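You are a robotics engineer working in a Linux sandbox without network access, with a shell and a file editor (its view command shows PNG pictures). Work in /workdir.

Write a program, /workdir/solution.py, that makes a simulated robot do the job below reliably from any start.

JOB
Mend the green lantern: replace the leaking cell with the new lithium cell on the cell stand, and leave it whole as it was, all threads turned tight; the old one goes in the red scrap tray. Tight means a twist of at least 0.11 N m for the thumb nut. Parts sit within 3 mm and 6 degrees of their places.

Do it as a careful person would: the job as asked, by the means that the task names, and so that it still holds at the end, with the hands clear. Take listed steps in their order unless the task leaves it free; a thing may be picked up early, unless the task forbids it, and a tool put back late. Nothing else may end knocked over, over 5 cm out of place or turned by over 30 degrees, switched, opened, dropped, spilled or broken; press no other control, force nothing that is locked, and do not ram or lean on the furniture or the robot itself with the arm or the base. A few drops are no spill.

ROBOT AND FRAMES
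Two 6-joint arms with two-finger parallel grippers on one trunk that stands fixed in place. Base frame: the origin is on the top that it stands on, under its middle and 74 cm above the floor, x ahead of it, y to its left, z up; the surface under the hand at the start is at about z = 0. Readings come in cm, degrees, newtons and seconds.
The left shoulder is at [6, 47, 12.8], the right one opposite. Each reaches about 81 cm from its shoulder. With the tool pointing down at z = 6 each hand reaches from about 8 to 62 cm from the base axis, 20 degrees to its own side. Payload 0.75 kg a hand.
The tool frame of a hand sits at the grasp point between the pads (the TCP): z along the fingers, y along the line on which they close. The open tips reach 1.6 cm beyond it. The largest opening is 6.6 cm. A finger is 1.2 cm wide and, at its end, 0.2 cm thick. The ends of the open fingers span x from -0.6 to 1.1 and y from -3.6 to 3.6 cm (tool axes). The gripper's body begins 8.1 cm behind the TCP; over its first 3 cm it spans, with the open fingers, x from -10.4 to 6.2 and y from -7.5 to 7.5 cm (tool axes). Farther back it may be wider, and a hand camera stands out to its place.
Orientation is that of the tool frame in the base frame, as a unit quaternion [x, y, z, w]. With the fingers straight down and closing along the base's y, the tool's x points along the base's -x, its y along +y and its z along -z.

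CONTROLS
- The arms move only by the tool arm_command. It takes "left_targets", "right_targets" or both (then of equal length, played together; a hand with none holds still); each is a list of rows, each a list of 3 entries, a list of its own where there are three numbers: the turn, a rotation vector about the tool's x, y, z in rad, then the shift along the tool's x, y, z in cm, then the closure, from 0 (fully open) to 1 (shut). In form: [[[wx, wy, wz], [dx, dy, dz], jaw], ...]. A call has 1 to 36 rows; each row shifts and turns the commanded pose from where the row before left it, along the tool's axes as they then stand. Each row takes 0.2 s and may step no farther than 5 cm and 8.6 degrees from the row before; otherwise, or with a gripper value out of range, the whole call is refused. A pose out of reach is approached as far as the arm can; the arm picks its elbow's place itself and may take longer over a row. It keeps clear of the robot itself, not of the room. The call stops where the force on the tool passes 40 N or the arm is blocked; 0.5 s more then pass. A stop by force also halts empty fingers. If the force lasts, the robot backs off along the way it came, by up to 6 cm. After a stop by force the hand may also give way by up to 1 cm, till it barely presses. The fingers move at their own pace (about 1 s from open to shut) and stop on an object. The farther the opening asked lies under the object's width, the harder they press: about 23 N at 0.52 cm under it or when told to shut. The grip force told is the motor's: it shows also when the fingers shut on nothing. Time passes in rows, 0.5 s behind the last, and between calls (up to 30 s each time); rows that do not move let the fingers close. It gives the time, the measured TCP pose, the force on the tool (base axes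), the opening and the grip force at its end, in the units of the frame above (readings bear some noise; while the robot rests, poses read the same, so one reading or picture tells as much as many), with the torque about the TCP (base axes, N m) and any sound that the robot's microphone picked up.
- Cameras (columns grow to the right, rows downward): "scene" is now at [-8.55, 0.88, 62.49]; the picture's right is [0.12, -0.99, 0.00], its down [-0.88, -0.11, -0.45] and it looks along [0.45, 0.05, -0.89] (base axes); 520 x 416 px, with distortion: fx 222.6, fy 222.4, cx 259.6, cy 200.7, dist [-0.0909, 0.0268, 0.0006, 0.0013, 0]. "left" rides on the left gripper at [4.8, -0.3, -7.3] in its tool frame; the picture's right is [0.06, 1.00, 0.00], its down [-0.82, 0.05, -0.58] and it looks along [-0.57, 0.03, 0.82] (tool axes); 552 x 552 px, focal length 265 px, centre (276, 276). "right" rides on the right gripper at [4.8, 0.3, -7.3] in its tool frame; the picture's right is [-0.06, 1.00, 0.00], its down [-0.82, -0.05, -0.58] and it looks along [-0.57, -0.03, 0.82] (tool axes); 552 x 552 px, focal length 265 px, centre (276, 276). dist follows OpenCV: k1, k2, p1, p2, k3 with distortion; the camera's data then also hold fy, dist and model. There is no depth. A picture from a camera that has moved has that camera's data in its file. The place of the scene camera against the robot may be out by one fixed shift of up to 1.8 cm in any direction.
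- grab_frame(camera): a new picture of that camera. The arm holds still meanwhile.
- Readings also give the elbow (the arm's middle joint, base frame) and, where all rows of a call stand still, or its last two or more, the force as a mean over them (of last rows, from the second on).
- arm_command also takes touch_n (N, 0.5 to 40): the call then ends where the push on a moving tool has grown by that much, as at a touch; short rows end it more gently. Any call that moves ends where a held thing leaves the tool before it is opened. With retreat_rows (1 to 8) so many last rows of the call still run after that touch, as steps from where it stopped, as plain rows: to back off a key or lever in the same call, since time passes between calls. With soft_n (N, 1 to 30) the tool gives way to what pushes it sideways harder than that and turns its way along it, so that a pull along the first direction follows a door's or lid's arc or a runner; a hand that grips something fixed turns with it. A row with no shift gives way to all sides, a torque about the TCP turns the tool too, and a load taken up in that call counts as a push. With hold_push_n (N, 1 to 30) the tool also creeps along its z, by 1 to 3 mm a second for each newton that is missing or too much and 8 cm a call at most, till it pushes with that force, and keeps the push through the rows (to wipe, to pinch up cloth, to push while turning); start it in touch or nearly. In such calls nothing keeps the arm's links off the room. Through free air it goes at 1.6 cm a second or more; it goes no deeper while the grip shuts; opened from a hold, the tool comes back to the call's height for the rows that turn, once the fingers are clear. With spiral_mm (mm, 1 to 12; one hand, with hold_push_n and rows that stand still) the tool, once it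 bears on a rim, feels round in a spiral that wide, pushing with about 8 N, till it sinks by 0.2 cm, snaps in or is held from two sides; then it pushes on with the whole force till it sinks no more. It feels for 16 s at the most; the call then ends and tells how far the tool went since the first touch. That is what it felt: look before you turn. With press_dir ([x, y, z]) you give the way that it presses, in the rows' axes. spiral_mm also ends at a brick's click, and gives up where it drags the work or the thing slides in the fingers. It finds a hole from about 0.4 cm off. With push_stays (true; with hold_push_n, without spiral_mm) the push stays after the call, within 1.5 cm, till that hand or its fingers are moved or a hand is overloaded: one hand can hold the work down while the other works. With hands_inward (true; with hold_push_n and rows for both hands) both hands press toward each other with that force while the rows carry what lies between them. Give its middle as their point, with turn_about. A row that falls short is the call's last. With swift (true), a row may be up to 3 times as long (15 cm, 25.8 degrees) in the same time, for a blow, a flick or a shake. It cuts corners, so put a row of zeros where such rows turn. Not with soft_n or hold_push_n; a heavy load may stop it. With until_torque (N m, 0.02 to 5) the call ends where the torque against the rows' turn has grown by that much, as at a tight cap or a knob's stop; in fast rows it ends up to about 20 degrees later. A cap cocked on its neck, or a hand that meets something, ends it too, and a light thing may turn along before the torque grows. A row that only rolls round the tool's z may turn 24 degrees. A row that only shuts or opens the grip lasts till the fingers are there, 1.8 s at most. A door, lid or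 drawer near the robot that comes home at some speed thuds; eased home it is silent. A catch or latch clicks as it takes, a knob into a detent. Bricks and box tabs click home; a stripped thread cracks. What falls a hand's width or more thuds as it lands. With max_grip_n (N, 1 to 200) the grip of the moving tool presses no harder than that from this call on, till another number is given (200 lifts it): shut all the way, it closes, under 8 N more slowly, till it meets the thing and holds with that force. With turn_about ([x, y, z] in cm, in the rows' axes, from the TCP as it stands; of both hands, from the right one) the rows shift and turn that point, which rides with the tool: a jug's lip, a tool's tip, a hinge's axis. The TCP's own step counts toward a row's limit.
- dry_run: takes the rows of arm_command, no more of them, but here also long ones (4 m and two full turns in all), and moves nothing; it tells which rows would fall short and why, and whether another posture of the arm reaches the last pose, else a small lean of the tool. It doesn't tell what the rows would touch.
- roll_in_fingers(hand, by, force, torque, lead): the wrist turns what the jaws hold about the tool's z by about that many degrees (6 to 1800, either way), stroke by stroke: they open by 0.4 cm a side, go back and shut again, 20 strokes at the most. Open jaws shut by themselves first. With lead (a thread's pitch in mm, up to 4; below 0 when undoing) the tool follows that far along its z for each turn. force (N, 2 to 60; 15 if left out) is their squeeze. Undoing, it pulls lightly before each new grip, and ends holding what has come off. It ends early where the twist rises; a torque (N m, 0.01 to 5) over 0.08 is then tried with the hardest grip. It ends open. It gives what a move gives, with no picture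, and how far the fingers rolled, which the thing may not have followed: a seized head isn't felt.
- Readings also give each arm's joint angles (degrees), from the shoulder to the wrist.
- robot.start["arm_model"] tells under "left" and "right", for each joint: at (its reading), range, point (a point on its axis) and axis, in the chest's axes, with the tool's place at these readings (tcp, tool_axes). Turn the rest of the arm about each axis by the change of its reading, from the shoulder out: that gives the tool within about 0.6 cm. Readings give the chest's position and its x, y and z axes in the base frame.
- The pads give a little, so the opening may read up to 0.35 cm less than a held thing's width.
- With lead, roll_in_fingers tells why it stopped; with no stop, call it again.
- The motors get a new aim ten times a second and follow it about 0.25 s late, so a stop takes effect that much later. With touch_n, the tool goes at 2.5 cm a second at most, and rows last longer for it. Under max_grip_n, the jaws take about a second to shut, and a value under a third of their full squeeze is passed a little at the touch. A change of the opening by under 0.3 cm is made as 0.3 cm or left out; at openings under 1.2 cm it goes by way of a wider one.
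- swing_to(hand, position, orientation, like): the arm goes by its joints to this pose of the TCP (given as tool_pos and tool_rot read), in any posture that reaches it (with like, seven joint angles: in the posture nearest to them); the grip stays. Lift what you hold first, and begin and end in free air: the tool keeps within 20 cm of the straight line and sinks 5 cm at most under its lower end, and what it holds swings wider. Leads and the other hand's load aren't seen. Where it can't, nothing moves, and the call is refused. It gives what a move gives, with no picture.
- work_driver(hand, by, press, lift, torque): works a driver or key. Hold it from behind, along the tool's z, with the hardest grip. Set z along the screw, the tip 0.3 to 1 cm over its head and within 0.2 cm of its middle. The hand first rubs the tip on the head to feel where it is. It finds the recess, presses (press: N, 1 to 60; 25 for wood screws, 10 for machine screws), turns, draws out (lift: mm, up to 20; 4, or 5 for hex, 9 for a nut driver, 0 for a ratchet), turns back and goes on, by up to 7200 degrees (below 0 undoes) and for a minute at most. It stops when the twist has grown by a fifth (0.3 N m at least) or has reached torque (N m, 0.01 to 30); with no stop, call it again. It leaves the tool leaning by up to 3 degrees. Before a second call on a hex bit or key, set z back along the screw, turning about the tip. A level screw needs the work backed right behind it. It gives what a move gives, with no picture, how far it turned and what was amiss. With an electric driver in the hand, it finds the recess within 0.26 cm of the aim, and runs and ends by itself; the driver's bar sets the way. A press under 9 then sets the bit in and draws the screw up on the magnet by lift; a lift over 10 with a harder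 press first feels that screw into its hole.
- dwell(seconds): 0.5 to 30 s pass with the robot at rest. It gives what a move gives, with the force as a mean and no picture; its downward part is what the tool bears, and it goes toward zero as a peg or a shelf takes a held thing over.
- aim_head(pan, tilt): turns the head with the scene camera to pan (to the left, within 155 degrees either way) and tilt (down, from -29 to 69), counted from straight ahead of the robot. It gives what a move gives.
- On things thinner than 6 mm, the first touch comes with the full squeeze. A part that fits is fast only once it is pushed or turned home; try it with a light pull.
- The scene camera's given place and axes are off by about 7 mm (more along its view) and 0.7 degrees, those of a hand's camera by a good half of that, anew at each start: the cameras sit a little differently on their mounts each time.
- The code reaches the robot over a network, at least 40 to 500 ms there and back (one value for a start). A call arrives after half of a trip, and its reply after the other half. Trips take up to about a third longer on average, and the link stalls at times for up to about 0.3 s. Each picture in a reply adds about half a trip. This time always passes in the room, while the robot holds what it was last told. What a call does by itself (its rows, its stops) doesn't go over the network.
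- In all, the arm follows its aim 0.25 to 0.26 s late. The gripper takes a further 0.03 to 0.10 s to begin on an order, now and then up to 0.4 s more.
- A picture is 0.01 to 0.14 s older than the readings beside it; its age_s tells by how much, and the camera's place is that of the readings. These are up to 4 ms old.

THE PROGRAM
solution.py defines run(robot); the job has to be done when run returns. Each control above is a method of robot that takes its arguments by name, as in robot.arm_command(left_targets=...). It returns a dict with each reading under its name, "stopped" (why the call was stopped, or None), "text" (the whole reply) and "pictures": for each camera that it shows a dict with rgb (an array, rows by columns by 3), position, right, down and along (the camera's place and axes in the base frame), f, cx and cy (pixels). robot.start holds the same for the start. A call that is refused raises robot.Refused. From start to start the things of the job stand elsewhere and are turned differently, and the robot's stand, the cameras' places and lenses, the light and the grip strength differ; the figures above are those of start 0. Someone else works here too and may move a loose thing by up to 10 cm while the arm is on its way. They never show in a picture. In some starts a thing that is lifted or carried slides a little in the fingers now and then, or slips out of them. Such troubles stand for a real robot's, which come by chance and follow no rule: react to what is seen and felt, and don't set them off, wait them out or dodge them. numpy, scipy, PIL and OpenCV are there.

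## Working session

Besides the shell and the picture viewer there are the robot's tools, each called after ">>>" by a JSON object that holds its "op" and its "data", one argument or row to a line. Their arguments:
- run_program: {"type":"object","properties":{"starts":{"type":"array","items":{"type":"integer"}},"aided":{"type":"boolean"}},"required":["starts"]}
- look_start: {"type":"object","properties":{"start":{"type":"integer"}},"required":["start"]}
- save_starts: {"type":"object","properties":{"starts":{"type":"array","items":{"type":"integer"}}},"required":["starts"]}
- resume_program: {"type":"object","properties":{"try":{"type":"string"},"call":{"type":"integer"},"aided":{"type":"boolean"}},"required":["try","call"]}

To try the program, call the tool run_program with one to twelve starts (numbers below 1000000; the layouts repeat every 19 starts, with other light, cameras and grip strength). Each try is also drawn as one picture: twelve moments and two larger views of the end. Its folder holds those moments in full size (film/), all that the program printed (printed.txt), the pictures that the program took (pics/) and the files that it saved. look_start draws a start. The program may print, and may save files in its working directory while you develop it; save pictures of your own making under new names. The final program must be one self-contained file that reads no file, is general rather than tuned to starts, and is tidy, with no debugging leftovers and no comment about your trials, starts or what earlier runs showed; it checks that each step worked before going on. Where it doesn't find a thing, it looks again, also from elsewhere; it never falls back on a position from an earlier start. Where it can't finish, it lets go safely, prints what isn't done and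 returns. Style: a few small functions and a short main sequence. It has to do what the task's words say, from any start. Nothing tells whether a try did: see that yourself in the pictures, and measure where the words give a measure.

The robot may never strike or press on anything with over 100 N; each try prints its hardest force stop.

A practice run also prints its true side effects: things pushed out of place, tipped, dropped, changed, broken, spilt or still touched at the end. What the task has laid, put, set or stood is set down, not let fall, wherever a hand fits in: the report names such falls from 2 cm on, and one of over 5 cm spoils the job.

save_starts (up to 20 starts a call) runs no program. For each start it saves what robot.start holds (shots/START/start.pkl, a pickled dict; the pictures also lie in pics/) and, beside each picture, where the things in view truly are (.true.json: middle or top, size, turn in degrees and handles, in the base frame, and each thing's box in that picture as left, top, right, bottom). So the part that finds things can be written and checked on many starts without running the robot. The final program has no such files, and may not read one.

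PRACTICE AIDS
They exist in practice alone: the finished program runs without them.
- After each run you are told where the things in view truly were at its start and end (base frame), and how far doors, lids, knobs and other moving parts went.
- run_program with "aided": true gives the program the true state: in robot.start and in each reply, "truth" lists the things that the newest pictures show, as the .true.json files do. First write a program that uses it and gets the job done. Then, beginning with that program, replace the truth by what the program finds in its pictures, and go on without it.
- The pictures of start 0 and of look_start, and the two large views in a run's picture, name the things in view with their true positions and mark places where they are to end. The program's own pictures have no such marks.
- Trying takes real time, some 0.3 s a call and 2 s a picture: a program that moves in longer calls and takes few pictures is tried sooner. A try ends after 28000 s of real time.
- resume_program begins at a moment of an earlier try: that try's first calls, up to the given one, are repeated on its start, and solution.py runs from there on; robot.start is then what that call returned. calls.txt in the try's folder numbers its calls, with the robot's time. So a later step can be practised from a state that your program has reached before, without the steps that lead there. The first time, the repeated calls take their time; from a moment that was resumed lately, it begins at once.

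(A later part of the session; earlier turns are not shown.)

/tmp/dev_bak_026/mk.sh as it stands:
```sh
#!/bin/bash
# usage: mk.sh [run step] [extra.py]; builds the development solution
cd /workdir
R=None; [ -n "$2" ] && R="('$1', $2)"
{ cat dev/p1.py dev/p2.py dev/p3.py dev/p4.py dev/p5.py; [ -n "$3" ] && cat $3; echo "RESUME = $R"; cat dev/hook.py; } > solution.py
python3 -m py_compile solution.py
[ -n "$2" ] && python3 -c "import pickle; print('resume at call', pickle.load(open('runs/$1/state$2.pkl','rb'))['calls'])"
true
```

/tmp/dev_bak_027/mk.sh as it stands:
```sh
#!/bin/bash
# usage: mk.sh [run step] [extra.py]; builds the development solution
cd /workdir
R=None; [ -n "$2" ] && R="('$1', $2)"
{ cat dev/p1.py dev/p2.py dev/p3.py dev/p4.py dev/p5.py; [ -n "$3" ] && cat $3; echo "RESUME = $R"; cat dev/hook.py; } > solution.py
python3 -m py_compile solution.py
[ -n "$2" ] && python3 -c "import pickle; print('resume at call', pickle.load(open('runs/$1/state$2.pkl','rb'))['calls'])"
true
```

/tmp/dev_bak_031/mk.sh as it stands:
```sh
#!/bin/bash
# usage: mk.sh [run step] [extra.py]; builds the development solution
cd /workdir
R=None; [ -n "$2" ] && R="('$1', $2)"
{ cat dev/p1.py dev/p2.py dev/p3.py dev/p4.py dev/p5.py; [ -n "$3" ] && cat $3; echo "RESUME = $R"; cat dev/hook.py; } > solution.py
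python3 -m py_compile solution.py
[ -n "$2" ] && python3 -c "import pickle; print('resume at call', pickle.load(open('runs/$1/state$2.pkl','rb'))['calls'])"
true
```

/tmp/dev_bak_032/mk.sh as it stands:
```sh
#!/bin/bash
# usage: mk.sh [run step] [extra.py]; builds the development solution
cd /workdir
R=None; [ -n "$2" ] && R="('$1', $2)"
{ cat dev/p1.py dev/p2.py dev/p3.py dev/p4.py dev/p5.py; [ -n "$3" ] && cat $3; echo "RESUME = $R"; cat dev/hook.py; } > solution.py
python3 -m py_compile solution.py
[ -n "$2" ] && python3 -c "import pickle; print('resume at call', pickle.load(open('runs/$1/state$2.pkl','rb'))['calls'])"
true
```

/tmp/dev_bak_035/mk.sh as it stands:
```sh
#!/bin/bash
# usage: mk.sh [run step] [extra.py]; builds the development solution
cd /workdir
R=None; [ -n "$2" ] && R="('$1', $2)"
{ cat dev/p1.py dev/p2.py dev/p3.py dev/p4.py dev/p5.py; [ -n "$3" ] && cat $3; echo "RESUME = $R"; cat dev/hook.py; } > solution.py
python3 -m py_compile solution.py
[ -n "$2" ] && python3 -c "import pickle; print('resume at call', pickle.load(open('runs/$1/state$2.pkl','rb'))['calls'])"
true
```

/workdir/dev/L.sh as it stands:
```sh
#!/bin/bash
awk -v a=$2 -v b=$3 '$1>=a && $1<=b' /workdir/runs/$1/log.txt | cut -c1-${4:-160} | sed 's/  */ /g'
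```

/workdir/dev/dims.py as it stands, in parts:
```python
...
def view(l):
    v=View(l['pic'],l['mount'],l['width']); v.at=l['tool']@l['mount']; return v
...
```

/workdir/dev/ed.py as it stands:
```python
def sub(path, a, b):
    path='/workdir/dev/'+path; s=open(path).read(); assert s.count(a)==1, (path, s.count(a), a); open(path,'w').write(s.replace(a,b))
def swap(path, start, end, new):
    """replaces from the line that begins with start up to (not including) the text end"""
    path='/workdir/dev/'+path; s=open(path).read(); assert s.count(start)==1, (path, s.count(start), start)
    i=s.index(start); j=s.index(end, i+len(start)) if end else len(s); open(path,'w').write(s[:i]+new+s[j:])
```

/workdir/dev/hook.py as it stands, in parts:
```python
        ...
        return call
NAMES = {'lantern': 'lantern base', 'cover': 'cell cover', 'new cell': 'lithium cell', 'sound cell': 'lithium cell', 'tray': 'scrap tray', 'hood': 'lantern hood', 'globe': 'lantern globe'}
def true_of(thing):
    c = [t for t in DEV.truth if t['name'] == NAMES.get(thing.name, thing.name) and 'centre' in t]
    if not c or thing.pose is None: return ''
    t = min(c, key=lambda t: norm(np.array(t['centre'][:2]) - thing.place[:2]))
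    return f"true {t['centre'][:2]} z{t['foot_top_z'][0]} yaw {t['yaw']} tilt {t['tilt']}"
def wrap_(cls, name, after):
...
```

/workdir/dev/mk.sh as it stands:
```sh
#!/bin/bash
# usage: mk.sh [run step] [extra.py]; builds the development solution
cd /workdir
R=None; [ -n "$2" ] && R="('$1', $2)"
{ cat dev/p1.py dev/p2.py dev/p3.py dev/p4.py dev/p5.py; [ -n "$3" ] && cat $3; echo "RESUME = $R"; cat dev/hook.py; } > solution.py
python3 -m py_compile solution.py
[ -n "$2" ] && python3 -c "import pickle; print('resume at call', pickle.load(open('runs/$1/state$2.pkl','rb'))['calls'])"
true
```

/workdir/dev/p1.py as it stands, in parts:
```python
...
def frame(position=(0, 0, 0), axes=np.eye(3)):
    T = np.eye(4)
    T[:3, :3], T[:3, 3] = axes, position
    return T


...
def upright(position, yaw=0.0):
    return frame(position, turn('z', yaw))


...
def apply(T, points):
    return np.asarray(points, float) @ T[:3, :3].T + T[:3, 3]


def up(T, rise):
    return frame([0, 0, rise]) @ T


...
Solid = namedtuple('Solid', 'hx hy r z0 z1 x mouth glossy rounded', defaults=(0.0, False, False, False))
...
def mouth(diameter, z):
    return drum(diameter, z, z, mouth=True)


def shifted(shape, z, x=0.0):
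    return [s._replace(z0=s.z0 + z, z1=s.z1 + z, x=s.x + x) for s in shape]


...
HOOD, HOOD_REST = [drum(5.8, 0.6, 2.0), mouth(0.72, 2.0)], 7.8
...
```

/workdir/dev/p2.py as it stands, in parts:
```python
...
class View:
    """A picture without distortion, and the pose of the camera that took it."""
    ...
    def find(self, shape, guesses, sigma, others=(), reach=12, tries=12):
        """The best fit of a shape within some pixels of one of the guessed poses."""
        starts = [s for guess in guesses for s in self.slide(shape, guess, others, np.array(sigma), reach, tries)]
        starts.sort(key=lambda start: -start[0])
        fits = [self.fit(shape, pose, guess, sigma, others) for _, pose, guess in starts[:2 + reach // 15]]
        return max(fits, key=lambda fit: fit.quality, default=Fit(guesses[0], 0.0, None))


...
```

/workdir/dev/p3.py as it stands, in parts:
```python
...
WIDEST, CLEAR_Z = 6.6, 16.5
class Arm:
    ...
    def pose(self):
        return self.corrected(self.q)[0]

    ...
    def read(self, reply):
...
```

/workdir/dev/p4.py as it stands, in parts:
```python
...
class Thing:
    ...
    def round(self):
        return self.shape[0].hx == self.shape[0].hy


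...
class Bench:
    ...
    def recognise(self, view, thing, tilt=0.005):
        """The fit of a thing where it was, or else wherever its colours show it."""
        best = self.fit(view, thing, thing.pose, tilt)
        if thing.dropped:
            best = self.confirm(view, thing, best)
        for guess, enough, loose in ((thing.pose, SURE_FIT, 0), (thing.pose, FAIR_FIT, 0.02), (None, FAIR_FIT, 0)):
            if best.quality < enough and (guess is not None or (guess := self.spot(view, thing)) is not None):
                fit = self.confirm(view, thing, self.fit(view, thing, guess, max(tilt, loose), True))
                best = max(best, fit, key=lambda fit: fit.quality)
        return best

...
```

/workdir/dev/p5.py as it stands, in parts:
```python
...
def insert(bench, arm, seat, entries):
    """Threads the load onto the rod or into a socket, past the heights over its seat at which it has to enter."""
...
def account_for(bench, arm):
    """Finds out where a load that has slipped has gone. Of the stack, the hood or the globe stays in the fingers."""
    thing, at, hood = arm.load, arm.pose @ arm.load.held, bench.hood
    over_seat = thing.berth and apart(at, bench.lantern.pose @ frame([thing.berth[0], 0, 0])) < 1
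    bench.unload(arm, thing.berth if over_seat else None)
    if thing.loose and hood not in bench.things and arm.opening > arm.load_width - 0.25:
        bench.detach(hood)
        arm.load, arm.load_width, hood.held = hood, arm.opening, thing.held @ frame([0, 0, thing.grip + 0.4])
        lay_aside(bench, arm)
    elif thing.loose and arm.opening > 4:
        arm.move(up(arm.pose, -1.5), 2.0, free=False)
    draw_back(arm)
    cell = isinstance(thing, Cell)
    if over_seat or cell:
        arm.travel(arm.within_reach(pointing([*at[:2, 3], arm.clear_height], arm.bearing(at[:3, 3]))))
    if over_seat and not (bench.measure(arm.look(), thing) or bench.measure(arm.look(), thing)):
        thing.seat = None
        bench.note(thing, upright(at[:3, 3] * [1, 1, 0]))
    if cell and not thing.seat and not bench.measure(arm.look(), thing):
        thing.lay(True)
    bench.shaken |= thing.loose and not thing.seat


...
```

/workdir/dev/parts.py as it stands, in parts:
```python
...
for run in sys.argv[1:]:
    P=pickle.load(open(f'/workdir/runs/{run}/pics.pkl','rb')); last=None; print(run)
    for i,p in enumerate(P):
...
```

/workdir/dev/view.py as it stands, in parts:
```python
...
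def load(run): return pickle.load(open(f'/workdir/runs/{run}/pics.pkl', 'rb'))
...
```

View /tmp/a.png

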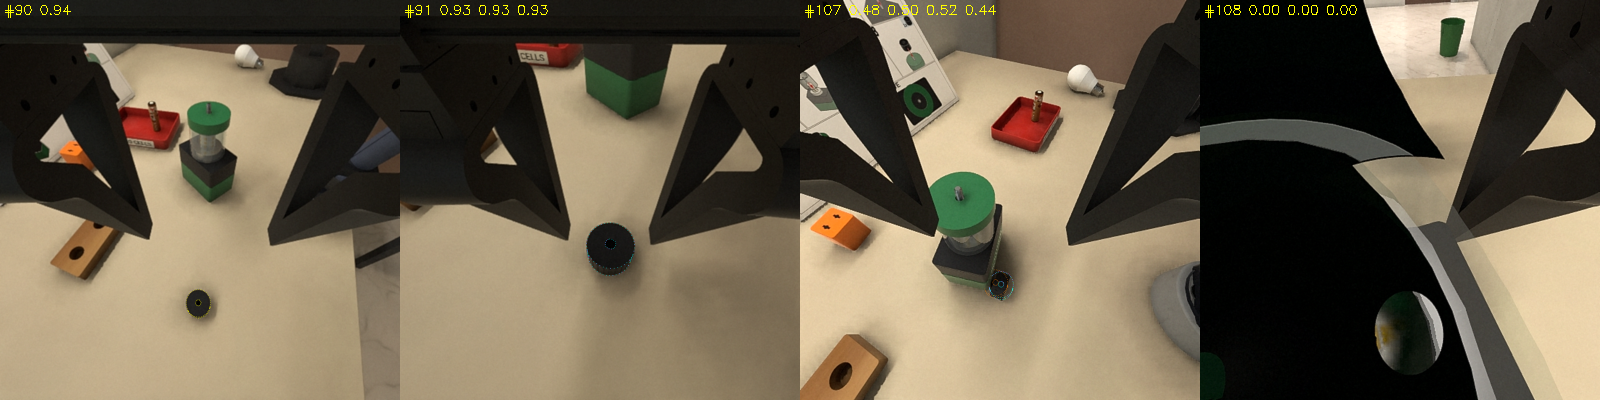

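```bash
cd /workdir && dev/L.sh 040_start116 526 572 | grep -v "fit #\|spot\| r " | head -50; echo; dev/L.sh 040_start108 248 325 | grep -v "fit #\|spot\| r " | head -70
```

```text
 526 l move [23.86 3.45 16.27] err [ 0.03 -0.1 0.06] [ 0. -0.3 -0.1] F [-0.7, -0.6, -2.3] w 5.49
 527 l move [23.86 3.45 16.27] err [-0.03 0.03 -0.02] [-0. 0.1 -0.1] F [-1.5, 2.0, -2.6] w 5.49
 528 l PUSH [23.86 3.45 15.8 ] err [ 0.02 -0.07 -0.08] [-0. 0.2 -0.1] F [0.8, -4.3, 1.5] w 5.49
 529 INJECT cover fit_cover 11.81
 532 TROUBLE the cover has slipped from the fingers
 536 TROUBLE the cover has slipped from the fingers
 537 l move [23.94 3.42 17.07] err [ 0.08 -0.13 0.1 ] [-0.1 -0.2 0. ] F [0.3, -1.9, -0.1] w 5.67
 538 l move [24.02 3.29 19.5 ] err [-0.03 0.13 -0.03] [-0.1 0.3 -0. ] F [-0.4, 0.8, -1.1] w 5.67
 539 l move [32.01 46.99 25. ] err [-0.07 0.02 -0.42] [0.8 0.3 0. ] F [1.5, 0.1, -0.3] w 5.67
 542 free place hood [36. 10.5 0. ]
 543 l move [36.22 10.24 19.5 ] err [0.11 0.02 0.17] [ 0. -0.1 -0.2] F [-1.1, 0.9, -1.3] w 5.67
 544 l move [36.22 10.24 2.57] err [ 0.18 -0.28 0.8 ] [ 0.1 -0.9 0.1] F [-1.6, 0.3, 0.2] w 5.67
 548 hold hood [ 0.33 -0. -0.73] axis [-0.06 -0.08] true [36.0, 10.3] z0.0 yaw -51.0 tilt 0 est [36.16 10.24 3.8 ] z 2.8 w 5.67
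 548 hold hood [ 0.33 -0. -0.73] axis [-0.06 -0.08] true [36.0, 10.3] z0.0 yaw -51.0 tilt 0 est [36.16 10.24 3.8 ] z 2.8 w 5.67
 549 l move [36.22 10.24 1.57] err [ 0.39 -0.55 1.69] [ 0.1 -1.9 0.1] F [-0.6, 0.7, 15.5] w 5.67
 550 l move [36.22 10.24 1.57] err [ 0.41 -0.54 1.55] [ 0.1 -2.1 -0.1] F [-0.8, 0.3, 17.8] w 5.69
 550 TROUBLE something is in the way of the left hand
 554 hold hood [ 0.33 -0. -0.73] axis [-0.06 -0.08] true [36.2, 10.0] z0.0 yaw -51.0 tilt 0 est [36.4 9.97 3.53] z 2.53 w 5.69
 554 hold hood [ 0.33 -0. -0.73] axis [-0.06 -0.08] true [36.2, 10.0] z0.0 yaw -51.0 tilt 0 est [36.4 9.97 3.53] z 2.53 w 5.69
 555 l move [36.63 9.7 17.08] err [-0.04 0.11 -1.32] [0. 1.5 0. ] F [-2.9, 3.8, -2.7] w 5.69
 556 l move [36.59 9.81 19.5 ] err [ 0.19 -0.16 -0.5 ] [0.1 0.7 0.1] F [2.3, -3.6, 0.8] w 5.69
 557 l move [32.01 46.99 25. ] err [-0.12 -0.07 -0.06] [ 0.3 -0.6 -0.3] F [1.6, -0.2, -0.2] w 5.69
 560 free place hood [36. 10.5 0. ]
 561 l move [36.22 10.24 19.5 ] err [-0.04 0.07 -0.2 ] [ 0. 0.4 -0.1] F [-1.4, 2.4, -2.2] w 5.69
 562 l move [36.22 10.24 2.57] err [ 0.07 -0.12 0.54] [-0. -0.4 -0.1] F [0.6, -1.5, 8.3] w 5.69
 566 hold hood [ 0.33 -0. -0.73] axis [-0.06 -0.08] true [35.9, 10.5] z0.0 yaw -51.0 tilt 0 est [36.09 10.35 3.54] z 2.54 w 5.69
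 566 hold hood [ 0.33 -0. -0.73] axis [-0.06 -0.08] true [35.9, 10.5] z0.0 yaw -51.0 tilt 0 est [36.09 10.35 3.54] z 2.54 w 5.69
 567 l move [36.22 10.24 1.57] err [ 0.13 -0.22 1.36] [ 0.1 -1.4 -0.1] F [-3.4, 3.5, 10.6] w 5.69
 568 l move [36.22 10.24 1.57] err [ 0.16 -0.26 1.33] [ 0.1 -1.6 0. ] F [-4.2, 5.3, 15.0] w 5.69
 568 TROUBLE something is in the way of the left hand
 572 hold hood [ 0.33 -0. -0.73] axis [-0.06 -0.08] true [36.0, 10.4] z0.0 yaw -51.0 tilt 0 est [36.16 10.24 3.33] z 2.33 w 5.69
 572 hold hood [ 0.33 -0. -0.73] axis [-0.06 -0.08] true [36.0, 10.4] z0.0 yaw -51.0 tilt 0 est [36.16 10.24 3.33] z 2.33 w 5.69

 248 l move [27.42 6.52 13.22] err [-0.03 0.01 -0.01] [0.1 0. 0.2] F [-0.1, 1.4, -3.7] w 5.49
 249 INJECT cover take_off_cover 11.2
 252 TROUBLE the cover has slipped from the fingers
 256 TROUBLE the cover has slipped from the fingers
 257 l move [27.47 6.53 16.88] err [ 0.01 -0.02 0.18] [-0.1 0.1 0. ] F [2.1, -3.0, 0.6] w 5.7
 258 l move [27.48 6.5 19.5 ] err [ 0. -0.03 0.09] [ 0. -0.1 -0.1] F [-1.1, 2.5, -2.0] w 5.7
 259 l move [32. 47.01 25. ] err [-0.08 -0.02 -0.19] [ 1. -0.1 -0.1] F [-0.5, -0.4, -1.9] w 5.67
 262 free place hood [14.5 11.5 0. ]
 263 l move [14.43 11.15 19.5 ] err [ 0.05 0.18 -0.24] [-0.2 0.6 0.4] F [-0.1, 0.6, -1.8] w 5.67
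 264 l move [14.43 11.15 2.38] err [0.11 0.04 0.12] [-0.1 0.2 -0.2] F [0.1, -1.5, 0.3] w 5.67
 268 hold hood [ 0.36 0. -0.92] axis [-0.08 0.03] true [15.1, 11.4] z0.0 yaw -106.0 tilt 0 est [14.59 11.54 3.12] z 2.12 w 5.67
 268 hold hood [ 0.36 0. -0.92] axis [-0.08 0.03] true [15.1, 11.4] z0.0 yaw -106.0 tilt 0 est [14.59 11.54 3.12] z 2.12 w 5.67
 269 l move [14.43 11.15 1.38] err [ 0.16 -0.29 1.02] [-0.7 -0.9 0. ] F [-1.1, 3.1, 15.9] w 5.67
 270 l move [14.43 11.15 1.38] err [ 0.18 -0.31 0.9 ] [-0.7 -1.2 -0.1] F [0.1, 3.0, 13.5] w 5.67
 270 TROUBLE something is in the way of the left hand
 274 hold hood [ 0.36 0. -0.92] axis [-0.08 0.03] true [15.2, 11.1] z0.0 yaw -107.0 tilt 0 est [14.68 11.2 2.9 ] z 1.9 w 5.64
 274 hold hood [ 0.36 0. -0.92] axis [-0.08 0.03] true [15.2, 11.1] z0.0 yaw -107.0 tilt 0 est [14.68 11.2 2.9 ] z 1.9 w 5.64
 275 l move [14.61 10.83 16.89] err [-0.06 0.17 -0.64] [0.4 0.5 0.2] F [0.7, 0.9, -0.8] w 5.64
 276 l move [14.56 10.99 19.5 ] err [-0. -0.03 0.01] [-0. -0.1 -0.3] F [0.3, 0.6, -2.4] w 5.64
 277 l move [32. 47.01 25. ] err [-0.2 -0.1 -0.46] [ 0.6 0.7 -0.2] F [0.9, -0.3, -0.2] w 5.64
 280 free place hood [14.5 11.5 0. ]
 281 l move [14.43 11.15 19.5 ] err [ 0.1 -0.1 -0.34] [ 0.1 0.8 -0.1] F [0.3, -2.2, 0.4] w 5.64
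 282 !! arm_command stopped in row 6 (left hand): the held thing left the tool; the commanded pose is now the measured one heard: thud
 282 TROUBLE the hood has slipped from the fingers
 286 TROUBLE the hood has slipped from the fingers
 287 l grip 7.2 -> 6.6 0.0 [14.53 10.97 17.67]
 288 l move [14.53 10.97 19.5 ] err [-0.02 0.04 0.36] [-0.2 -0.5 -0. ] F [1.0, -2.7, 1.5] w 6.6
 289 l grip 8.1 -> 6.6 0.1 [14.51 11.02 19.84]
 290 l move [14.51 11.02 19.84] err [-0.01 0.02 -0.01] [0. 0. 0.] F [0.2, -2.0, 0.3] w 6.6
 292 === step 3 take_off_cover clock 606.4
 293 l move [32. 47.01 25. ] err [-0.01 0.04 -0.3 ] [ 0.8 0.3 -0.1] F [1.1, -1.0, -0.6] w 6.6
 296 free place cover [28. 32.5 0. ]
 297 l grip 6.6 -> 6.6 0.1 [31.98 47.05 24.73]
 298 l move [27.65 6.64 19.5 ] err [ 0.08 0.02 -0.28] [-0.1 0.3 -0.1] F [1.6, -3.2, 1.0] w 6.6
 300 measure lantern True [27.56 6.7 0. ] 55.75 None proud -0.02 true [28.2, 6.9] z0.0 yaw -124.0 tilt 0
 300 measure cover True [27.57 6.7 4.2 ] 55.73 [0. 4.2] proud -0.0 true [28.1, 7.0] z4.2 yaw -124.0 tilt 0
 301 l grip 7.1 -> 6.6 0.0 [27.68 6.65 19.26]
 302 l move [27.43 6.49 19.5 ] err [-0.08 0. 0.23] [-0.2 0.1 0.1] F [-0.8, 0.1, 0.1] w 6.6
 303 l move [27.43 6.49 14.8 ] err [-0.08 0.12 -0.06] [0.2 0.3 0.3] F [-2.3, 3.3, -2.7] w 6.6
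 305 measure lantern True [27.66 6.76 0. ] 55.56 None proud 0.03 true [28.2, 6.9] z0.0 yaw -124.0 tilt 0
 305 measure cover True [27.63 6.76 4.2 ] 55.59 [0. 4.2] proud 0.02 true [28.1, 7.0] z4.2 yaw -124.0 tilt 0
 306 l move [27.49 6.55 14.8 ] err [-0.02 -0.16 0.21] [-0.3 -0.1 0. ] F [0.1, -0.9, 0.3] w 6.6
 307 l move [27.49 6.55 14.8 ] err [-0.11 0.08 -0.12] [0.2 0.2 0. ] F [-1.1, 2.9, -1.1] w 6.6
 308 l move [27.49 6.55 7.7 ] err [ 0.13 0.06 -0.29] [ 0.3 0.3 -0.2] F [0.2, -1.4, -0.5] w 6.6
 309 l move [27.49 6.55 7.7 ] err [-0.01 0.05 -0.06] [-0.1 -0.2 0.1] F [-1.9, 1.3, -0.6] w 6.6
 310 l grip 0 -> 5.49 33.5 [27.54 6.62 7.64]
 311 l move [27.49 6.55 9.7 ] err [ 0.05 0.01 -0.23] [ 0.1 0.2 -0.3] F [0.1, 0.2, -2.0] w 5.49
 313 hold cover [0.2 0. 0.82] axis [-0.05 0.17] true [28.1, 6.9] z6.0 yaw -123.0 tilt 0 est [27.63 6.72 7.76] z 6.06 w 5.49
 314 l move [27.52 6.55 10.97] err [ 0.04 0.07 -0.06] [0. 0.2 0.1] F [1.0, 0.2, -1.9] w 5.49
 315 TROUBLE the cover has slipped from the fingers
 319 TROUBLE the cover has slipped from the fingers
 320 l PUSH [27.61 6.53 11.16] err [ 0.03 -0.02 0.7 ] [-0.3 -0.2 -0.1] F [-1.3, 2.9, 4.9] w 5.15
 321 l grip 6.99 -> 6.57 0.0 [27.65 6.51 11.85]
 322 l move [27.65 6.51 19.5 ] err [ 0.08 -0.02 0.15] [-0.1 0.1 0.1] F [-1.1, 0.6, -1.3] w 6.57
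 323 l move [27.72 6.71 19.5 ] err [0.01 0.06 0.06] [-0.2 -0.1 0.1] F [-0.7, 0.6, -1.5] w 6.57
 325 measure lantern True [27.62 6.63 0. ] 56.02 None proud -0.0 true [28.2, 6.9] z0.0 yaw -124.0 tilt 0
 325 measure cover True [27.63 6.66 4.2 ] 56.13 [0. 4.2] proud -0.01 true [28.2, 6.9] z4.2 yaw -124.0 tilt 0
```

```bash
cd /workdir && cat > /tmp/h.py <<'EOF'
import sys, pickle, glob, cv2, numpy as np
src=''.join(open(f'/workdir/dev/p{i}.py').read() for i in range(1,6)); g={}; exec(src,g); globals().update(g)
for d in sorted(glob.glob('/workdir/runs/0[34]*_start*')):
    try: P=pickle.load(open(d+'/pics.pkl','rb'))
    except Exception: continue
    L=open(d+'/log.txt').read()
    if 'cover has slipped' not in L: continue
    p=next((p for p in P if p['load']=='hood'),None)
    if p is None or abs(apply(p['held'],[0,0,1.3])[2]-0.9)<0.4: continue
    v=View(dict(rgb=cv2.imdecode(p['rgb'],1),f=p['f'],cx=276,cy=276),p['pose']); v.clear=np.unpackbits(p['clear'])[:552*552].reshape(552,552)
    out=[]
    for sunk in np.arange(-0.6,3.4,0.3):
        guess=up(p['tool'],-sunk)@p['held']@frame([0,0,1.3])
        out.append(v.find(shifted(HOOD,-1.3),[guess],[0.08,0.06,0.12,0.015,0.03,0.01],[],6,1).quality)
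    t=[t for t in p['truth'] if t['name']=='lantern hood']
    print(d.split('/')[-1], 'origin z_tool %.2f'%p['held'][2,3], 'true sunk', t and round((p['tool']@p['held'])[2,3]-t[0]['foot_top_z'][0],2), t and t[0]['tilt'], np.round(out,2))
EOF
python3 /tmp/h.py
```

```text
033_start58 origin z_tool 0.48 true sunk 0.89 7 [0.29 0.37 0.51 0.59 0.48 0.42 0.42 0.36 0.35 0.27 0.31 0.29 0.28 0.24]
040_start108 origin z_tool 0.38 true sunk 2.13 0 [0.11 0.11 0.16 0.24 0.32 0.32 0.26 0.29 0.81 0.8  0.77 0.35 0.28 0.2 ]
040_start111 origin z_tool 0.43 true sunk 2.23 0 [0.09 0.13 0.21 0.32 0.35 0.35 0.3  0.89 0.89 0.89 0.89 0.88 0.28 0.23]
040_start116 origin z_tool 0.57 true sunk 2.8 0 [0.02 0.07 0.09 0.06 0.2  0.31 0.29 0.31 0.3  0.93 0.92 0.92 0.92 0.92]
```

```bash
cd /workdir && cat > /tmp/e4.py <<'EOF'
import sys; sys.path.insert(0,'/workdir/dev')
from ed import *
sub('p5.py', "thing.held @ frame([0, 0, thing.grip + 0.4])", "thing.held @ frame([0, 0, thing.grip - 1.5])")
sub('p4.py', "        if thing.dropped:\n            best = self.confirm", "        if thing.dropped and view.pose[2, 3] > CLEAR_Z + 6:\n            best = self.confirm")
EOF
python3 /tmp/e4.py; cat dev/p1.py dev/p2.py dev/p3.py dev/p4.py dev/p5.py > /tmp/final.py; python3 -m py_compile /tmp/final.py; awk 'length>130' /tmp/final.py | wc -l; awk 'length>120' /tmp/final.py | wc -l; python3 - <<'EOF'
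import ast,re
s=open('/tmp/final.py').read(); t=ast.parse(s)
names=set()
for n in ast.walk(t):
    if isinstance(n,(ast.FunctionDef,ast.ClassDef)): names.add(n.name)
for n in t.body:
    if isinstance(n,ast.Assign):
        for x in ast.walk(n.targets[0]):
            if isinstance(x,ast.Name): names.add(x.id)
    if isinstance(n,(ast.Import,ast.ImportFrom)):
        for a in n.names: names.add(a.asname or a.name)
print([n for n in names if len(re.findall(r'\b'+n+r'\b',s))<2])
EOF
cp -r dev /tmp/dev_bak_040
```

```text
2
12
['run']
```

```bash
cd /workdir && dev/mk.sh
```

```text
(no output)
```

>>> {"op": "run_program", "data": {
  "starts": [118,119,120,121,122,124,125,126,127,128,129,130],
  "aided": true
}}

```text
start 118: the program ran to its end; ended at 1420 s after 705 calls; force stops 0; side effects: none; picture: runs/041_start118/film.png
truly, at the start (base frame, cm): lantern base middle [31.5, 8.9, 7.6], turned -136.0 degrees; lithium cell middle [29.8, 16.8, 3.3], turned -18.0 degrees; cell cover middle [31.5, 8.9, 5.9], turned -136.0 degrees; reflector disc middle [31.5, 8.9, 8.1], turned -136.0 degrees; diode tower middle [31.5, 8.9, 10.3], turned -136.0 degrees; lantern globe middle [31.5, 8.9, 10.1], turned -136.0 degrees; lantern hood middle [31.5, 8.9, 13.0], turned -136.0 degrees; thumb nut middle [31.5, 8.9, 14.8], turned -136.0 degrees; red scrap tray top [32.5, -25.0, 0.4], turned -90.0 degrees; cell stand middle [32.0, 25.0, 1.0], turned -90.0 degrees; travel adapter middle [45.0, 12.0, 2.3], turned -82.0 degrees; scrap tray middle [32.5, -25.0, 1.4], turned -90.0 degrees; leaflet middle [59.0, -5.3, 13.3], turned -92.0 degrees
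truly, at the end (base frame, cm): lantern base middle [31.4, 8.9, 7.6], turned -137.0 degrees; cell cover middle [31.4, 9.0, 5.9], turned -137.0 degrees; reflector disc middle [31.4, 9.0, 8.1], turned -135.0 degrees; lantern globe middle [31.4, 9.0, 10.1], turned -136.0 degrees; lantern hood middle [31.4, 9.0, 13.0], turned -133.0 degrees; thumb nut middle [31.4, 8.9, 14.8], turned -176.0 degrees; leaking cell middle [31.7, -28.1, 3.7], turned 70.0 degrees; red scrap tray top [32.5, -25.0, 0.4], turned -90.0 degrees; light bulb middle [25.0, -48.0, 2.9], turned -8.0 degrees; cell stand middle [32.0, 25.0, 1.0], turned -90.0 degrees; scrap tray middle [32.5, -25.0, 1.4], turned -90.0 degrees; travel adapter middle [45.0, 12.0, 2.3], turned -82.0 degrees
The lantern is mended.

start 119: the program ran to its end; ended at 1117 s after 574 calls; force stops 0; side effects: none; picture: runs/041_start119/film.png
truly, at the start (base frame, cm): lantern base middle [26.3, -6.7, 7.6], turned -95.0 degrees; lithium cell middle [34.4, -13.9, 3.3], turned 84.0 degrees; cell cover middle [26.3, -6.7, 5.9], turned -95.0 degrees; reflector disc middle [26.3, -6.7, 8.1], turned -95.0 degrees; diode tower middle [26.3, -6.7, 10.3], turned -95.0 degrees; lantern globe middle [26.3, -6.7, 10.1], turned -95.0 degrees; lantern hood middle [26.3, -6.7, 13.0], turned -95.0 degrees; thumb nut middle [26.3, -6.7, 14.8], turned -95.0 degrees; red scrap tray top [32.5, -30.0, 0.4], turned -90.0 degrees; scrap tray middle [32.5, -30.0, 1.4], turned -90.0 degrees; light bulb middle [25.0, -53.0, 2.9], turned -8.0 degrees; cell stand middle [32.0, 20.0, 1.0], turned -90.0 degrees
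truly, at the end (base frame, cm): lantern base middle [27.1, -5.4, 7.6], turned -95.0 degrees; cell cover middle [27.2, -5.5, 5.9], turned -95.0 degrees; reflector disc middle [27.1, -5.5, 8.1], turned -94.0 degrees; lantern globe middle [27.1, -5.6, 10.1], turned -95.0 degrees; lantern hood middle [27.1, -5.5, 13.0], turned -94.0 degrees; thumb nut middle [27.1, -5.4, 14.8], turned 156.0 degrees; leaking cell middle [31.6, -33.1, 3.7], turned -152.0 degrees; red scrap tray top [32.5, -30.0, 0.4], turned -90.0 degrees; light bulb middle [25.0, -53.0, 2.9], turned -8.0 degrees; scrap tray middle [32.5, -30.0, 1.4], turned -90.0 degrees; cell stand middle [32.0, 20.0, 1.0], turned -90.0 degrees
The lantern is mended.

start 120: the program ran to its end; ended at 1395 s after 660 calls; force stops 0; side effects: none; picture: runs/041_start120/film.png
truly, at the start (base frame, cm): lantern base middle [11.5, 18.7, 7.6], turned -147.0 degrees; lithium cell middle [31.0, 23.3, 3.3], turned -91.0 degrees; cell cover middle [11.5, 18.7, 5.9], turned -147.0 degrees; reflector disc middle [11.5, 18.7, 8.1], turned -147.0 degrees; lantern globe middle [11.5, 18.7, 10.1], turned -147.0 degrees; lantern hood middle [11.5, 18.7, 13.0], turned -147.0 degrees; thumb nut middle [11.5, 18.7, 14.8], turned -147.0 degrees; red scrap tray top [35.0, -5.0, 0.4], turned 131.0 degrees; light bulb middle [25.0, -48.0, 2.9], turned -8.0 degrees; cell stand middle [29.4, 27.4, 1.0], turned -125.0 degrees
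truly, at the end (base frame, cm): lantern base middle [12.1, 16.6, 7.6], turned -161.0 degrees; cell cover middle [12.1, 16.5, 5.9], turned -161.0 degrees; reflector disc middle [12.1, 16.5, 8.1], turned -160.0 degrees; lantern globe middle [12.1, 16.5, 10.1], turned -161.0 degrees; lantern hood middle [12.0, 16.6, 13.0], turned -161.0 degrees; thumb nut middle [12.1, 16.6, 14.8], turned 165.0 degrees; leaking cell middle [36.5, -7.3, 3.7], turned 102.0 degrees; red scrap tray top [35.0, -5.0, 0.4], turned 131.0 degrees; light bulb middle [25.0, -48.0, 2.9], turned -8.0 degrees; cell stand middle [29.4, 27.4, 1.0], turned -125.0 degrees; travel adapter middle [45.0, 12.0, 2.3], turned -82.0 degrees
The lantern is mended.

start 121: the program ran to its end; ended at 1538 s after 749 calls; force stops 0; side effects: none; picture: runs/041_start121/film.png
truly, at the start (base frame, cm): lantern base middle [16.7, 0.4, 7.6], turned -174.0 degrees; lithium cell middle [38.0, 9.0, 3.3], turned -138.0 degrees; cell cover middle [16.7, 0.4, 5.9], turned -174.0 degrees; reflector disc middle [16.7, 0.4, 8.1], turned -174.0 degrees; lantern globe middle [16.7, 0.4, 10.1], turned -174.0 degrees; lantern hood middle [16.7, 0.4, 13.0], turned -174.0 degrees; thumb nut middle [16.7, 0.4, 14.8], turned -174.0 degrees; red scrap tray top [32.9, -15.6, 0.4], turned 141.0 degrees; scrap tray middle [32.9, -15.6, 1.4], turned 141.0 degrees; cell stand middle [32.0, 15.0, 1.0], turned -90.0 degrees; travel adapter middle [45.0, 2.0, 2.3], turned -82.0 degrees; leaflet middle [60.1, -12.6, 13.3], turned -91.0 degrees
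truly, at the end (base frame, cm): lantern base middle [16.7, 0.4, 7.6], turned -174.0 degrees; lithium cell middle [14.6, 0.2, 3.8], turned 161.0 degrees; cell cover middle [16.7, 0.3, 5.9], turned -174.0 degrees; reflector disc middle [16.7, 0.3, 8.1], turned -174.0 degrees; lantern globe middle [16.8, 0.3, 10.1], turned -175.0 degrees; lantern hood middle [16.7, 0.3, 13.0], turned -176.0 degrees; thumb nut middle [16.7, 0.4, 14.8], turned 110.0 degrees; leaking cell middle [31.0, -15.4, 3.7], turned -129.0 degrees; red scrap tray top [32.9, -15.6, 0.4], turned 141.0 degrees; light bulb middle [25.0, -58.0, 2.9], turned -8.0 degrees; scrap tray middle [32.9, -15.6, 1.4], turned 141.0 degrees; cell stand middle [32.0, 15.0, 1.0], turned -90.0 degrees
The lantern is mended.

start 122: the program ran to its end; ended at 1396 s after 692 calls; force stops 0; side effects: none; picture: runs/041_start122/film.png
truly, at the start (base frame, cm): lantern base middle [26.8, -6.0, 7.6], turned -148.0 degrees; lithium cell middle [46.1, 6.7, 3.3], turned -128.0 degrees; cell cover middle [26.8, -6.0, 5.9], turned -148.0 degrees; reflector disc middle [26.8, -6.0, 8.1], turned -148.0 degrees; lantern globe middle [26.8, -6.0, 10.1], turned -148.0 degrees; lantern hood middle [26.8, -6.0, 13.0], turned -148.0 degrees; thumb nut middle [26.8, -6.0, 14.8], turned -148.0 degrees; red scrap tray top [32.5, -25.0, 0.4], turned -90.0 degrees; scrap tray middle [32.5, -25.0, 1.4], turned -90.0 degrees; cell stand middle [32.0, 25.0, 1.0], turned -90.0 degrees; light bulb middle [25.0, -48.0, 2.9], turned -8.0 degrees; travel adapter middle [45.0, 12.0, 2.3], turned -82.0 degrees
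truly, at the end (base frame, cm): lantern base middle [27.4, -4.8, 7.6], turned -152.0 degrees; lithium cell middle [29.3, -3.9, 3.8], turned -152.0 degrees; lithium cell middle [25.5, -5.8, 3.8], turned 151.0 degrees; cell cover middle [27.5, -4.8, 5.9], turned -153.0 degrees; reflector disc middle [27.5, -4.8, 8.1], turned -152.0 degrees; diode tower middle [27.5, -4.7, 10.2], turned -152.0 degrees; lantern globe middle [27.4, -4.8, 10.1], turned -153.0 degrees; lantern hood middle [27.5, -4.8, 13.0], turned -152.0 degrees; thumb nut middle [27.4, -4.8, 14.8], turned -119.0 degrees; leaking cell middle [31.3, -28.0, 3.7], turned -143.0 degrees; red scrap tray top [32.5, -25.0, 0.4], turned -90.0 degrees; light bulb middle [25.0, -48.0, 2.9], turned -8.0 degrees; cell stand middle [32.0, 25.0, 1.0], turned -90.0 degrees; scrap tray middle [32.5, -25.0, 1.4], turned -90.0 degrees; travel adapter middle [45.0, 12.0, 2.3], turned -82.0 degrees
Trying to put the thumb nut on the rod: the thumb nut has moved.
The lantern is mended.

start 124: the program ran to its end; ended at 1366 s after 622 calls; force stops 0; side effects: none; picture: runs/041_start124/film.png
truly, at the start (base frame, cm): lantern base middle [35.9, 13.0, 7.6], turned -105.0 degrees; lithium cell middle [31.6, 21.4, 3.3], turned -51.0 degrees; cell cover middle [35.9, 13.0, 5.9], turned -105.0 degrees; reflector disc middle [35.9, 13.0, 8.1], turned -105.0 degrees; diode tower middle [35.9, 13.0, 10.3], turned -105.0 degrees; lantern globe middle [35.9, 13.0, 10.1], turned -105.0 degrees; lantern hood middle [35.9, 13.0, 13.0], turned -105.0 degrees; thumb nut middle [35.9, 13.0, 14.8], turned -105.0 degrees; red scrap tray top [36.3, -0.5, 0.4], turned 5.0 degrees; cell stand middle [32.0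, 30.0, 1.0], turned -90.0 degrees; light bulb middle [25.0, -43.0, 2.9], turned -8.0 degrees; travel adapter middle [45.0, 17.0, 2.3], turned -82.0 degrees; scrap tray middle [36.3, -0.5, 1.4], turned 5.0 degrees; leaflet middle [61.2, 1.7, 13.3], turned -96.0 degrees
truly, at the end (base frame, cm): lantern base middle [37.0, 12.4, 7.6], turned -118.0 degrees; cell cover middle [37.0, 12.3, 5.9], turned -118.0 degrees; reflector disc middle [37.0, 12.3, 8.1], turned -118.0 degrees; diode tower middle [37.0, 12.3, 10.2], turned -119.0 degrees; lantern globe middle [37.1, 12.3, 10.1], turned -118.0 degrees; lantern hood middle [37.0, 12.3, 13.0], turned -118.0 degrees; thumb nut middle [37.0, 12.4, 14.8], turned 166.0 degrees; leaking cell middle [33.2, 0.3, 3.7], turned 121.0 degrees; light bulb middle [25.0, -43.0, 2.9], turned -8.0 degrees; cell stand middle [32.0, 30.0, 1.0], turned -90.0 degrees; travel adapter middle [45.0, 17.0, 2.3], turned -82.0 degrees
Trying to put the thumb nut on the rod: the thumb nut has moved.
The lantern is mended.

start 125: the program ran to its end; ended at 1719 s after 740 calls; force stops 0; side effects: none; picture: runs/041_start125/film.png
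truly, at the start (base frame, cm): lantern base middle [31.9, 3.2, 7.6], turned -103.0 degrees; lithium cell middle [19.8, 1.7, 3.3], turned -132.0 degrees; cell cover middle [31.9, 3.2, 5.9], turned -103.0 degrees; reflector disc middle [31.9, 3.2, 8.1], turned -103.0 degrees; diode tower middle [31.9, 3.2, 10.3], turned -103.0 degrees; lantern globe middle [31.9, 3.2, 10.1], turned -103.0 degrees; lantern hood middle [31.9, 3.2, 13.0], turned -103.0 degrees; thumb nut middle [31.9, 3.2, 14.8], turned -103.0 degrees; red scrap tray top [32.5, -25.0, 0.4], turned -90.0 degrees; scrap tray middle [32.5, -25.0, 1.4], turned -90.0 degrees; travel adapter middle [45.0, 12.0, 2.3], turned -82.0 degrees; cell stand middle [32.0, 25.0, 1.0], turned -90.0 degrees; leaflet middle [58.9, 1.3, 13.3], turned -91.0 degrees; light bulb middle [25.0, -48.0, 2.9], turned -8.0 degrees
truly, at the end (base frame, cm): lantern base middle [32.0, 3.3, 7.6], turned -104.0 degrees; cell cover middle [32.0, 3.3, 5.9], turned -104.0 degrees; reflector disc middle [32.0, 3.3, 8.1], turned -104.0 degrees; lantern globe middle [31.9, 3.3, 10.1], turned -104.0 degrees; lantern hood middle [32.0, 3.4, 13.0], turned -104.0 degrees; thumb nut middle [32.0, 3.3, 14.8], turned -170.0 degrees; leaking cell middle [31.3, -27.9, 3.7], turned 115.0 degrees; red scrap tray top [32.5, -25.0, 0.4], turned -90.0 degrees; light bulb middle [25.0, -48.0, 2.9], turned -8.0 degrees; scrap tray middle [32.5, -25.0, 1.4], turned -90.0 degrees; cell stand middle [32.0, 25.0, 1.0], turned -90.0 degrees; travel adapter middle [45.0, 12.0, 2.3], turned -82.0 degrees
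The lantern is mended.

start 126: the program ran to its end; ended at 1230 s after 590 calls; force stops 0; side effects: none; picture: runs/041_start126/film.png
truly, at the start (base frame, cm): lantern base middle [17.3, 12.8, 7.6], turned -78.0 degrees; lithium cell middle [39.8, 10.1, 3.3], turned -3.0 degrees; cell cover middle [17.3, 12.8, 5.9], turned -78.0 degrees; reflector disc middle [17.3, 12.8, 8.1], turned -78.0 degrees; diode tower middle [17.3, 12.8, 10.3], turned -78.0 degrees; lantern globe middle [17.3, 12.8, 10.1], turned -78.0 degrees; lantern hood middle [17.3, 12.8, 13.0], turned -78.0 degrees; thumb nut middle [17.3, 12.8, 14.8], turned -78.0 degrees; red scrap tray top [32.7, -1.5, 0.4], turned -173.0 degrees; light bulb middle [25.0, -43.0, 2.9], turned -8.0 degrees; cell stand middle [32.0, 30.0, 1.0], turned -90.0 degrees; travel adapter middle [45.0, 17.0, 2.3], turned -82.0 degrees
truly, at the end (base frame, cm): lantern base middle [18.4, 11.1, 7.6], turned -82.0 degrees; cell cover middle [18.4, 11.0, 5.9], turned -82.0 degrees; reflector disc middle [18.4, 11.0, 8.1], turned -80.0 degrees; lantern globe middle [18.4, 10.9, 10.1], turned -82.0 degrees; lantern hood middle [18.4, 11.0, 13.0], turned -83.0 degrees; thumb nut middle [18.4, 11.1, 14.8], turned -160.0 degrees; leaking cell middle [29.5, -0.7, 3.7], turned 115.0 degrees; light bulb middle [25.0, -43.0, 2.9], turned -8.0 degrees; cell stand middle [32.0, 30.0, 1.0], turned -90.0 degrees; travel adapter middle [45.0, 17.0, 2.3], turned -82.0 degrees
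The lantern is mended.

start 127: the program ran to its end; ended at 1658 s after 787 calls; force stops 0; side effects: none; picture: runs/041_start127/film.png
truly, at the start (base frame, cm): lantern base middle [30.8, 2.8, 7.6], turned -128.0 degrees; lithium cell middle [44.8, -4.2, 3.3], turned 69.0 degrees; cell cover middle [30.8, 2.8, 5.9], turned -128.0 degrees; reflector disc middle [30.8, 2.8, 8.1], turned -128.0 degrees; diode tower middle [30.8, 2.8, 10.3], turned -128.0 degrees; lantern globe middle [30.8, 2.8, 10.1], turned -128.0 degrees; lantern hood middle [30.8, 2.8, 13.0], turned -128.0 degrees; thumb nut middle [30.8, 2.8, 14.8], turned -128.0 degrees; red scrap tray top [32.5, -30.0, 0.4], turned -90.0 degrees; cell stand middle [32.0, 20.0, 1.0], turned -90.0 degrees; scrap tray middle [32.5, -30.0, 1.4], turned -90.0 degrees; travel adapter middle [45.0, 7.0, 2.3], turned -82.0 degrees; leaflet middle [61.1, -1.0, 13.3], turned -84.0 degrees
truly, at the end (base frame, cm): lantern base middle [31.0, 2.7, 7.6], turned -129.0 degrees; cell cover middle [30.9, 2.7, 5.9], turned -129.0 degrees; reflector disc middle [30.9, 2.7, 8.1], turned -131.0 degrees; lantern globe middle [30.9, 2.7, 10.1], turned -130.0 degrees; lantern hood middle [30.9, 2.7, 13.0], turned -130.0 degrees; thumb nut middle [31.0, 2.7, 14.8], turned 167.0 degrees; leaking cell middle [31.5, -33.0, 3.7], turned 52.0 degrees; red scrap tray top [32.5, -30.0, 0.4], turned -90.0 degrees; light bulb middle [25.0, -53.0, 2.9], turned -8.0 degrees; scrap tray middle [32.5, -30.0, 1.4], turned -90.0 degrees; cell stand middle [32.0, 20.0, 1.0], turned -90.0 degrees
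The lantern is mended.

start 128: the program ran to its end; ended at 1598 s after 767 calls; force stops 0; side effects: none; picture: runs/041_start128/film.png
truly, at the start (base frame, cm): lantern base middle [35.7, 7.1, 7.6], turned -67.0 degrees; lithium cell middle [17.3, 1.6, 3.3], turned 140.0 degrees; cell cover middle [35.7, 7.1, 5.9], turned -67.0 degrees; reflector disc middle [35.7, 7.1, 8.1], turned -67.0 degrees; diode tower middle [35.7, 7.1, 10.3], turned -67.0 degrees; lantern globe middle [35.7, 7.1, 10.1], turned -67.0 degrees; lantern hood middle [35.7, 7.1, 13.0], turned -67.0 degrees; thumb nut middle [35.7, 7.1, 14.8], turned -67.0 degrees; red scrap tray top [40.0, -7.7, 0.4], turned 14.0 degrees; scrap tray middle [40.0, -7.7, 1.4], turned 14.0 degrees; cell stand middle [32.0, 20.0, 1.0], turned -90.0 degrees; travel adapter middle [45.0, 7.0, 2.3], turned -82.0 degrees; leaflet middle [60.9, 3.3, 13.3], turned -87.0 degrees
truly, at the end (base frame, cm): lantern base middle [35.8, 7.1, 7.6], turned -66.0 degrees; cell cover middle [35.7, 7.2, 5.9], turned -67.0 degrees; reflector disc middle [35.7, 7.1, 8.1], turned -68.0 degrees; lantern globe middle [35.8, 7.2, 10.1], turned -68.0 degrees; lantern hood middle [35.7, 7.1, 13.0], turned -68.0 degrees; thumb nut middle [35.8, 7.1, 14.8], turned -129.0 degrees; leaking cell middle [37.8, -8.6, 3.7], turned 66.0 degrees; red scrap tray top [40.0, -7.7, 0.4], turned 14.0 degrees; light bulb middle [25.0, -53.0, 2.9], turned -8.0 degrees; cell stand middle [32.0, 20.0, 1.0], turned -90.0 degrees
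The lantern is mended.

start 129: the program ran to its end; ended at 1577 s after 664 calls; force stops 0; side effects: none; picture: runs/041_start129/film.png
truly, at the start (base frame, cm): lantern base middle [30.8, 0.1, 7.6], turned -109.0 degrees; lithium cell middle [19.9, 1.0, 3.3], turned -175.0 degrees; cell cover middle [30.8, 0.1, 5.9], turned -109.0 degrees; reflector disc middle [30.8, 0.1, 8.1], turned -109.0 degrees; diode tower middle [30.8, 0.1, 10.3], turned -109.0 degrees; lantern globe middle [30.8, 0.1, 10.1], turned -109.0 degrees; lantern hood middle [30.8, 0.1, 13.0], turned -109.0 degrees; thumb nut middle [30.8, 0.1, 14.8], turned -109.0 degrees; red scrap tray top [27.5, -35.0, 0.4], turned -90.0 degrees; cell stand middle [27.0, 15.0, 1.0], turned -90.0 degrees; travel adapter middle [40.0, 2.0, 2.3], turned -82.0 degrees; scrap tray middle [27.5, -35.0, 1.4], turned -90.0 degrees; leaflet middle [54.8, -13.1, 13.3], turned -90.0 degrees
truly, at the end (base frame, cm): lantern base middle [30.9, 0.0, 7.6], turned -108.0 degrees; lithium cell middle [30.2, -1.9, 3.8], turned -177.0 degrees; cell cover middle [30.9, 0.1, 5.9], turned -109.0 degrees; reflector disc middle [30.8, 0.0, 8.1], turned -110.0 degrees; lantern globe middle [30.9, 0.1, 10.1], turned -110.0 degrees; lantern hood middle [30.9, 0.0, 13.0], turned -110.0 degrees; thumb nut middle [30.9, 0.0, 14.8], turned 98.0 degrees; leaking cell middle [26.5, -38.1, 3.7], turned -156.0 degrees; red scrap tray top [27.6, -35.0, 0.4], turned -90.0 degrees; light bulb middle [20.0, -58.0, 2.9], turned -8.0 degrees; scrap tray middle [27.6, -35.0, 1.4], turned -90.0 degrees; cell stand middle [27.0, 15.0, 1.0], turned -90.0 degrees; leaflet middle [54.8, -13.1, 13.3], turned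 -90.0 degrees
The lantern is mended.

start 130: the program ran to its end; ended at 1276 s after 647 calls; force stops 0; side effects: none; picture: runs/041_start130/film.png
truly, at the start (base frame, cm): lantern base middle [43.6, 20.2, 7.6], turned -57.0 degrees; lithium cell middle [22.8, 3.9, 3.3], turned -50.0 degrees; cell cover middle [43.6, 20.2, 5.9], turned -57.0 degrees; reflector disc middle [43.6, 20.2, 8.1], turned -57.0 degrees; diode tower middle [43.6, 20.2, 10.3], turned -57.0 degrees; lantern globe middle [43.6, 20.2, 10.1], turned -57.0 degrees; lantern hood middle [43.6, 20.2, 13.0], turned -57.0 degrees; thumb nut middle [43.6, 20.2, 14.8], turned -57.0 degrees; red scrap tray top [31.8, -13.3, 0.4], turned -139.0 degrees; light bulb middle [25.0, -58.0, 2.9], turned -8.0 degrees; cell stand middle [32.0, 15.0, 1.0], turned -90.0 degrees; travel adapter middle [45.0, 2.0, 2.3], turned -82.0 degrees
truly, at the end (base frame, cm): lantern base middle [45.1, 19.5, 7.6], turned -46.0 degrees; cell cover middle [45.2, 19.5, 5.9], turned -46.0 degrees; reflector disc middle [45.1, 19.5, 8.1], turned -46.0 degrees; lantern globe middle [45.2, 19.5, 10.1], turned -46.0 degrees; lantern hood middle [45.1, 19.5, 13.0], turned -46.0 degrees; thumb nut middle [45.1, 19.5, 14.8], turned -93.0 degrees; leaking cell middle [30.5, -15.8, 3.7], turned 109.0 degrees; red scrap tray top [31.8, -13.3, 0.4], turned -139.0 degrees; light bulb middle [25.0, -58.0, 2.9], turned -8.0 degrees; scrap tray middle [31.8, -13.3, 1.4], turned -139.0 degrees; cell stand middle [32.0, 15.0, 1.0], turned -90.0 degrees; leaflet middle [61.1, -14.9, 13.3], turned -94.0 degrees
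The lantern is mended.
```

```bash
cd /workdir; python3 - <<'EOF'
import pickle, cv2, numpy as np
src=''.join(open(f'/workdir/dev/p{i}.py').read() for i in range(1,6)); g={}; exec(src,g); globals().update(g)
P=pickle.load(open('runs/039_start99/pics.pkl','rb')); p=P[68]
t=[t for t in p['truth'] if t['name']=='cell stand'][0]; print(t)
v=View(dict(rgb=cv2.imdecode(p['rgb'],1),f=p['f'],cx=276,cy=276),p['pose'])
for a in (1.8,2.0,2.2):
  for d in (1.9,2.1):
    sh=[Solid(t['size'][0]/2,t['size'][1]/2,0.2,0,2.0), mouth(d,2.0)._replace(x=a), mouth(d,2.0)._replace(x=-a)]
    f=v.find(sh,[upright([*t['centre'][:2],0],t['yaw'])],[1,1,.1,.005,.005,.1],[],30)
    print(a,d,round(f.quality,2),f.pose[:3,3].round(2))
EOF
```

```text
{'name': 'cell stand', 'centre': [32.0, 25.0, 1.0], 'size': [10.0, 5.0, 2.0], 'yaw': -90.0, 'tilt': 0, 'foot_top_z': [0.0, 2.0]}
1.8 1.9 0.77 [ 3.142e+01  2.601e+01 -1.000e-02]
1.8 2.1 0.75 [ 3.142e+01  2.601e+01 -1.000e-02]
2.0 1.9 0.77 [ 3.142e+01  2.601e+01 -1.000e-02]
2.0 2.1 0.76 [ 3.142e+01  2.601e+01 -1.000e-02]
2.2 1.9 0.79 [ 3.141e+01  2.601e+01 -1.000e-02]
2.2 2.1 0.78 [ 3.142e+01  2.601e+01 -1.000e-02]
```

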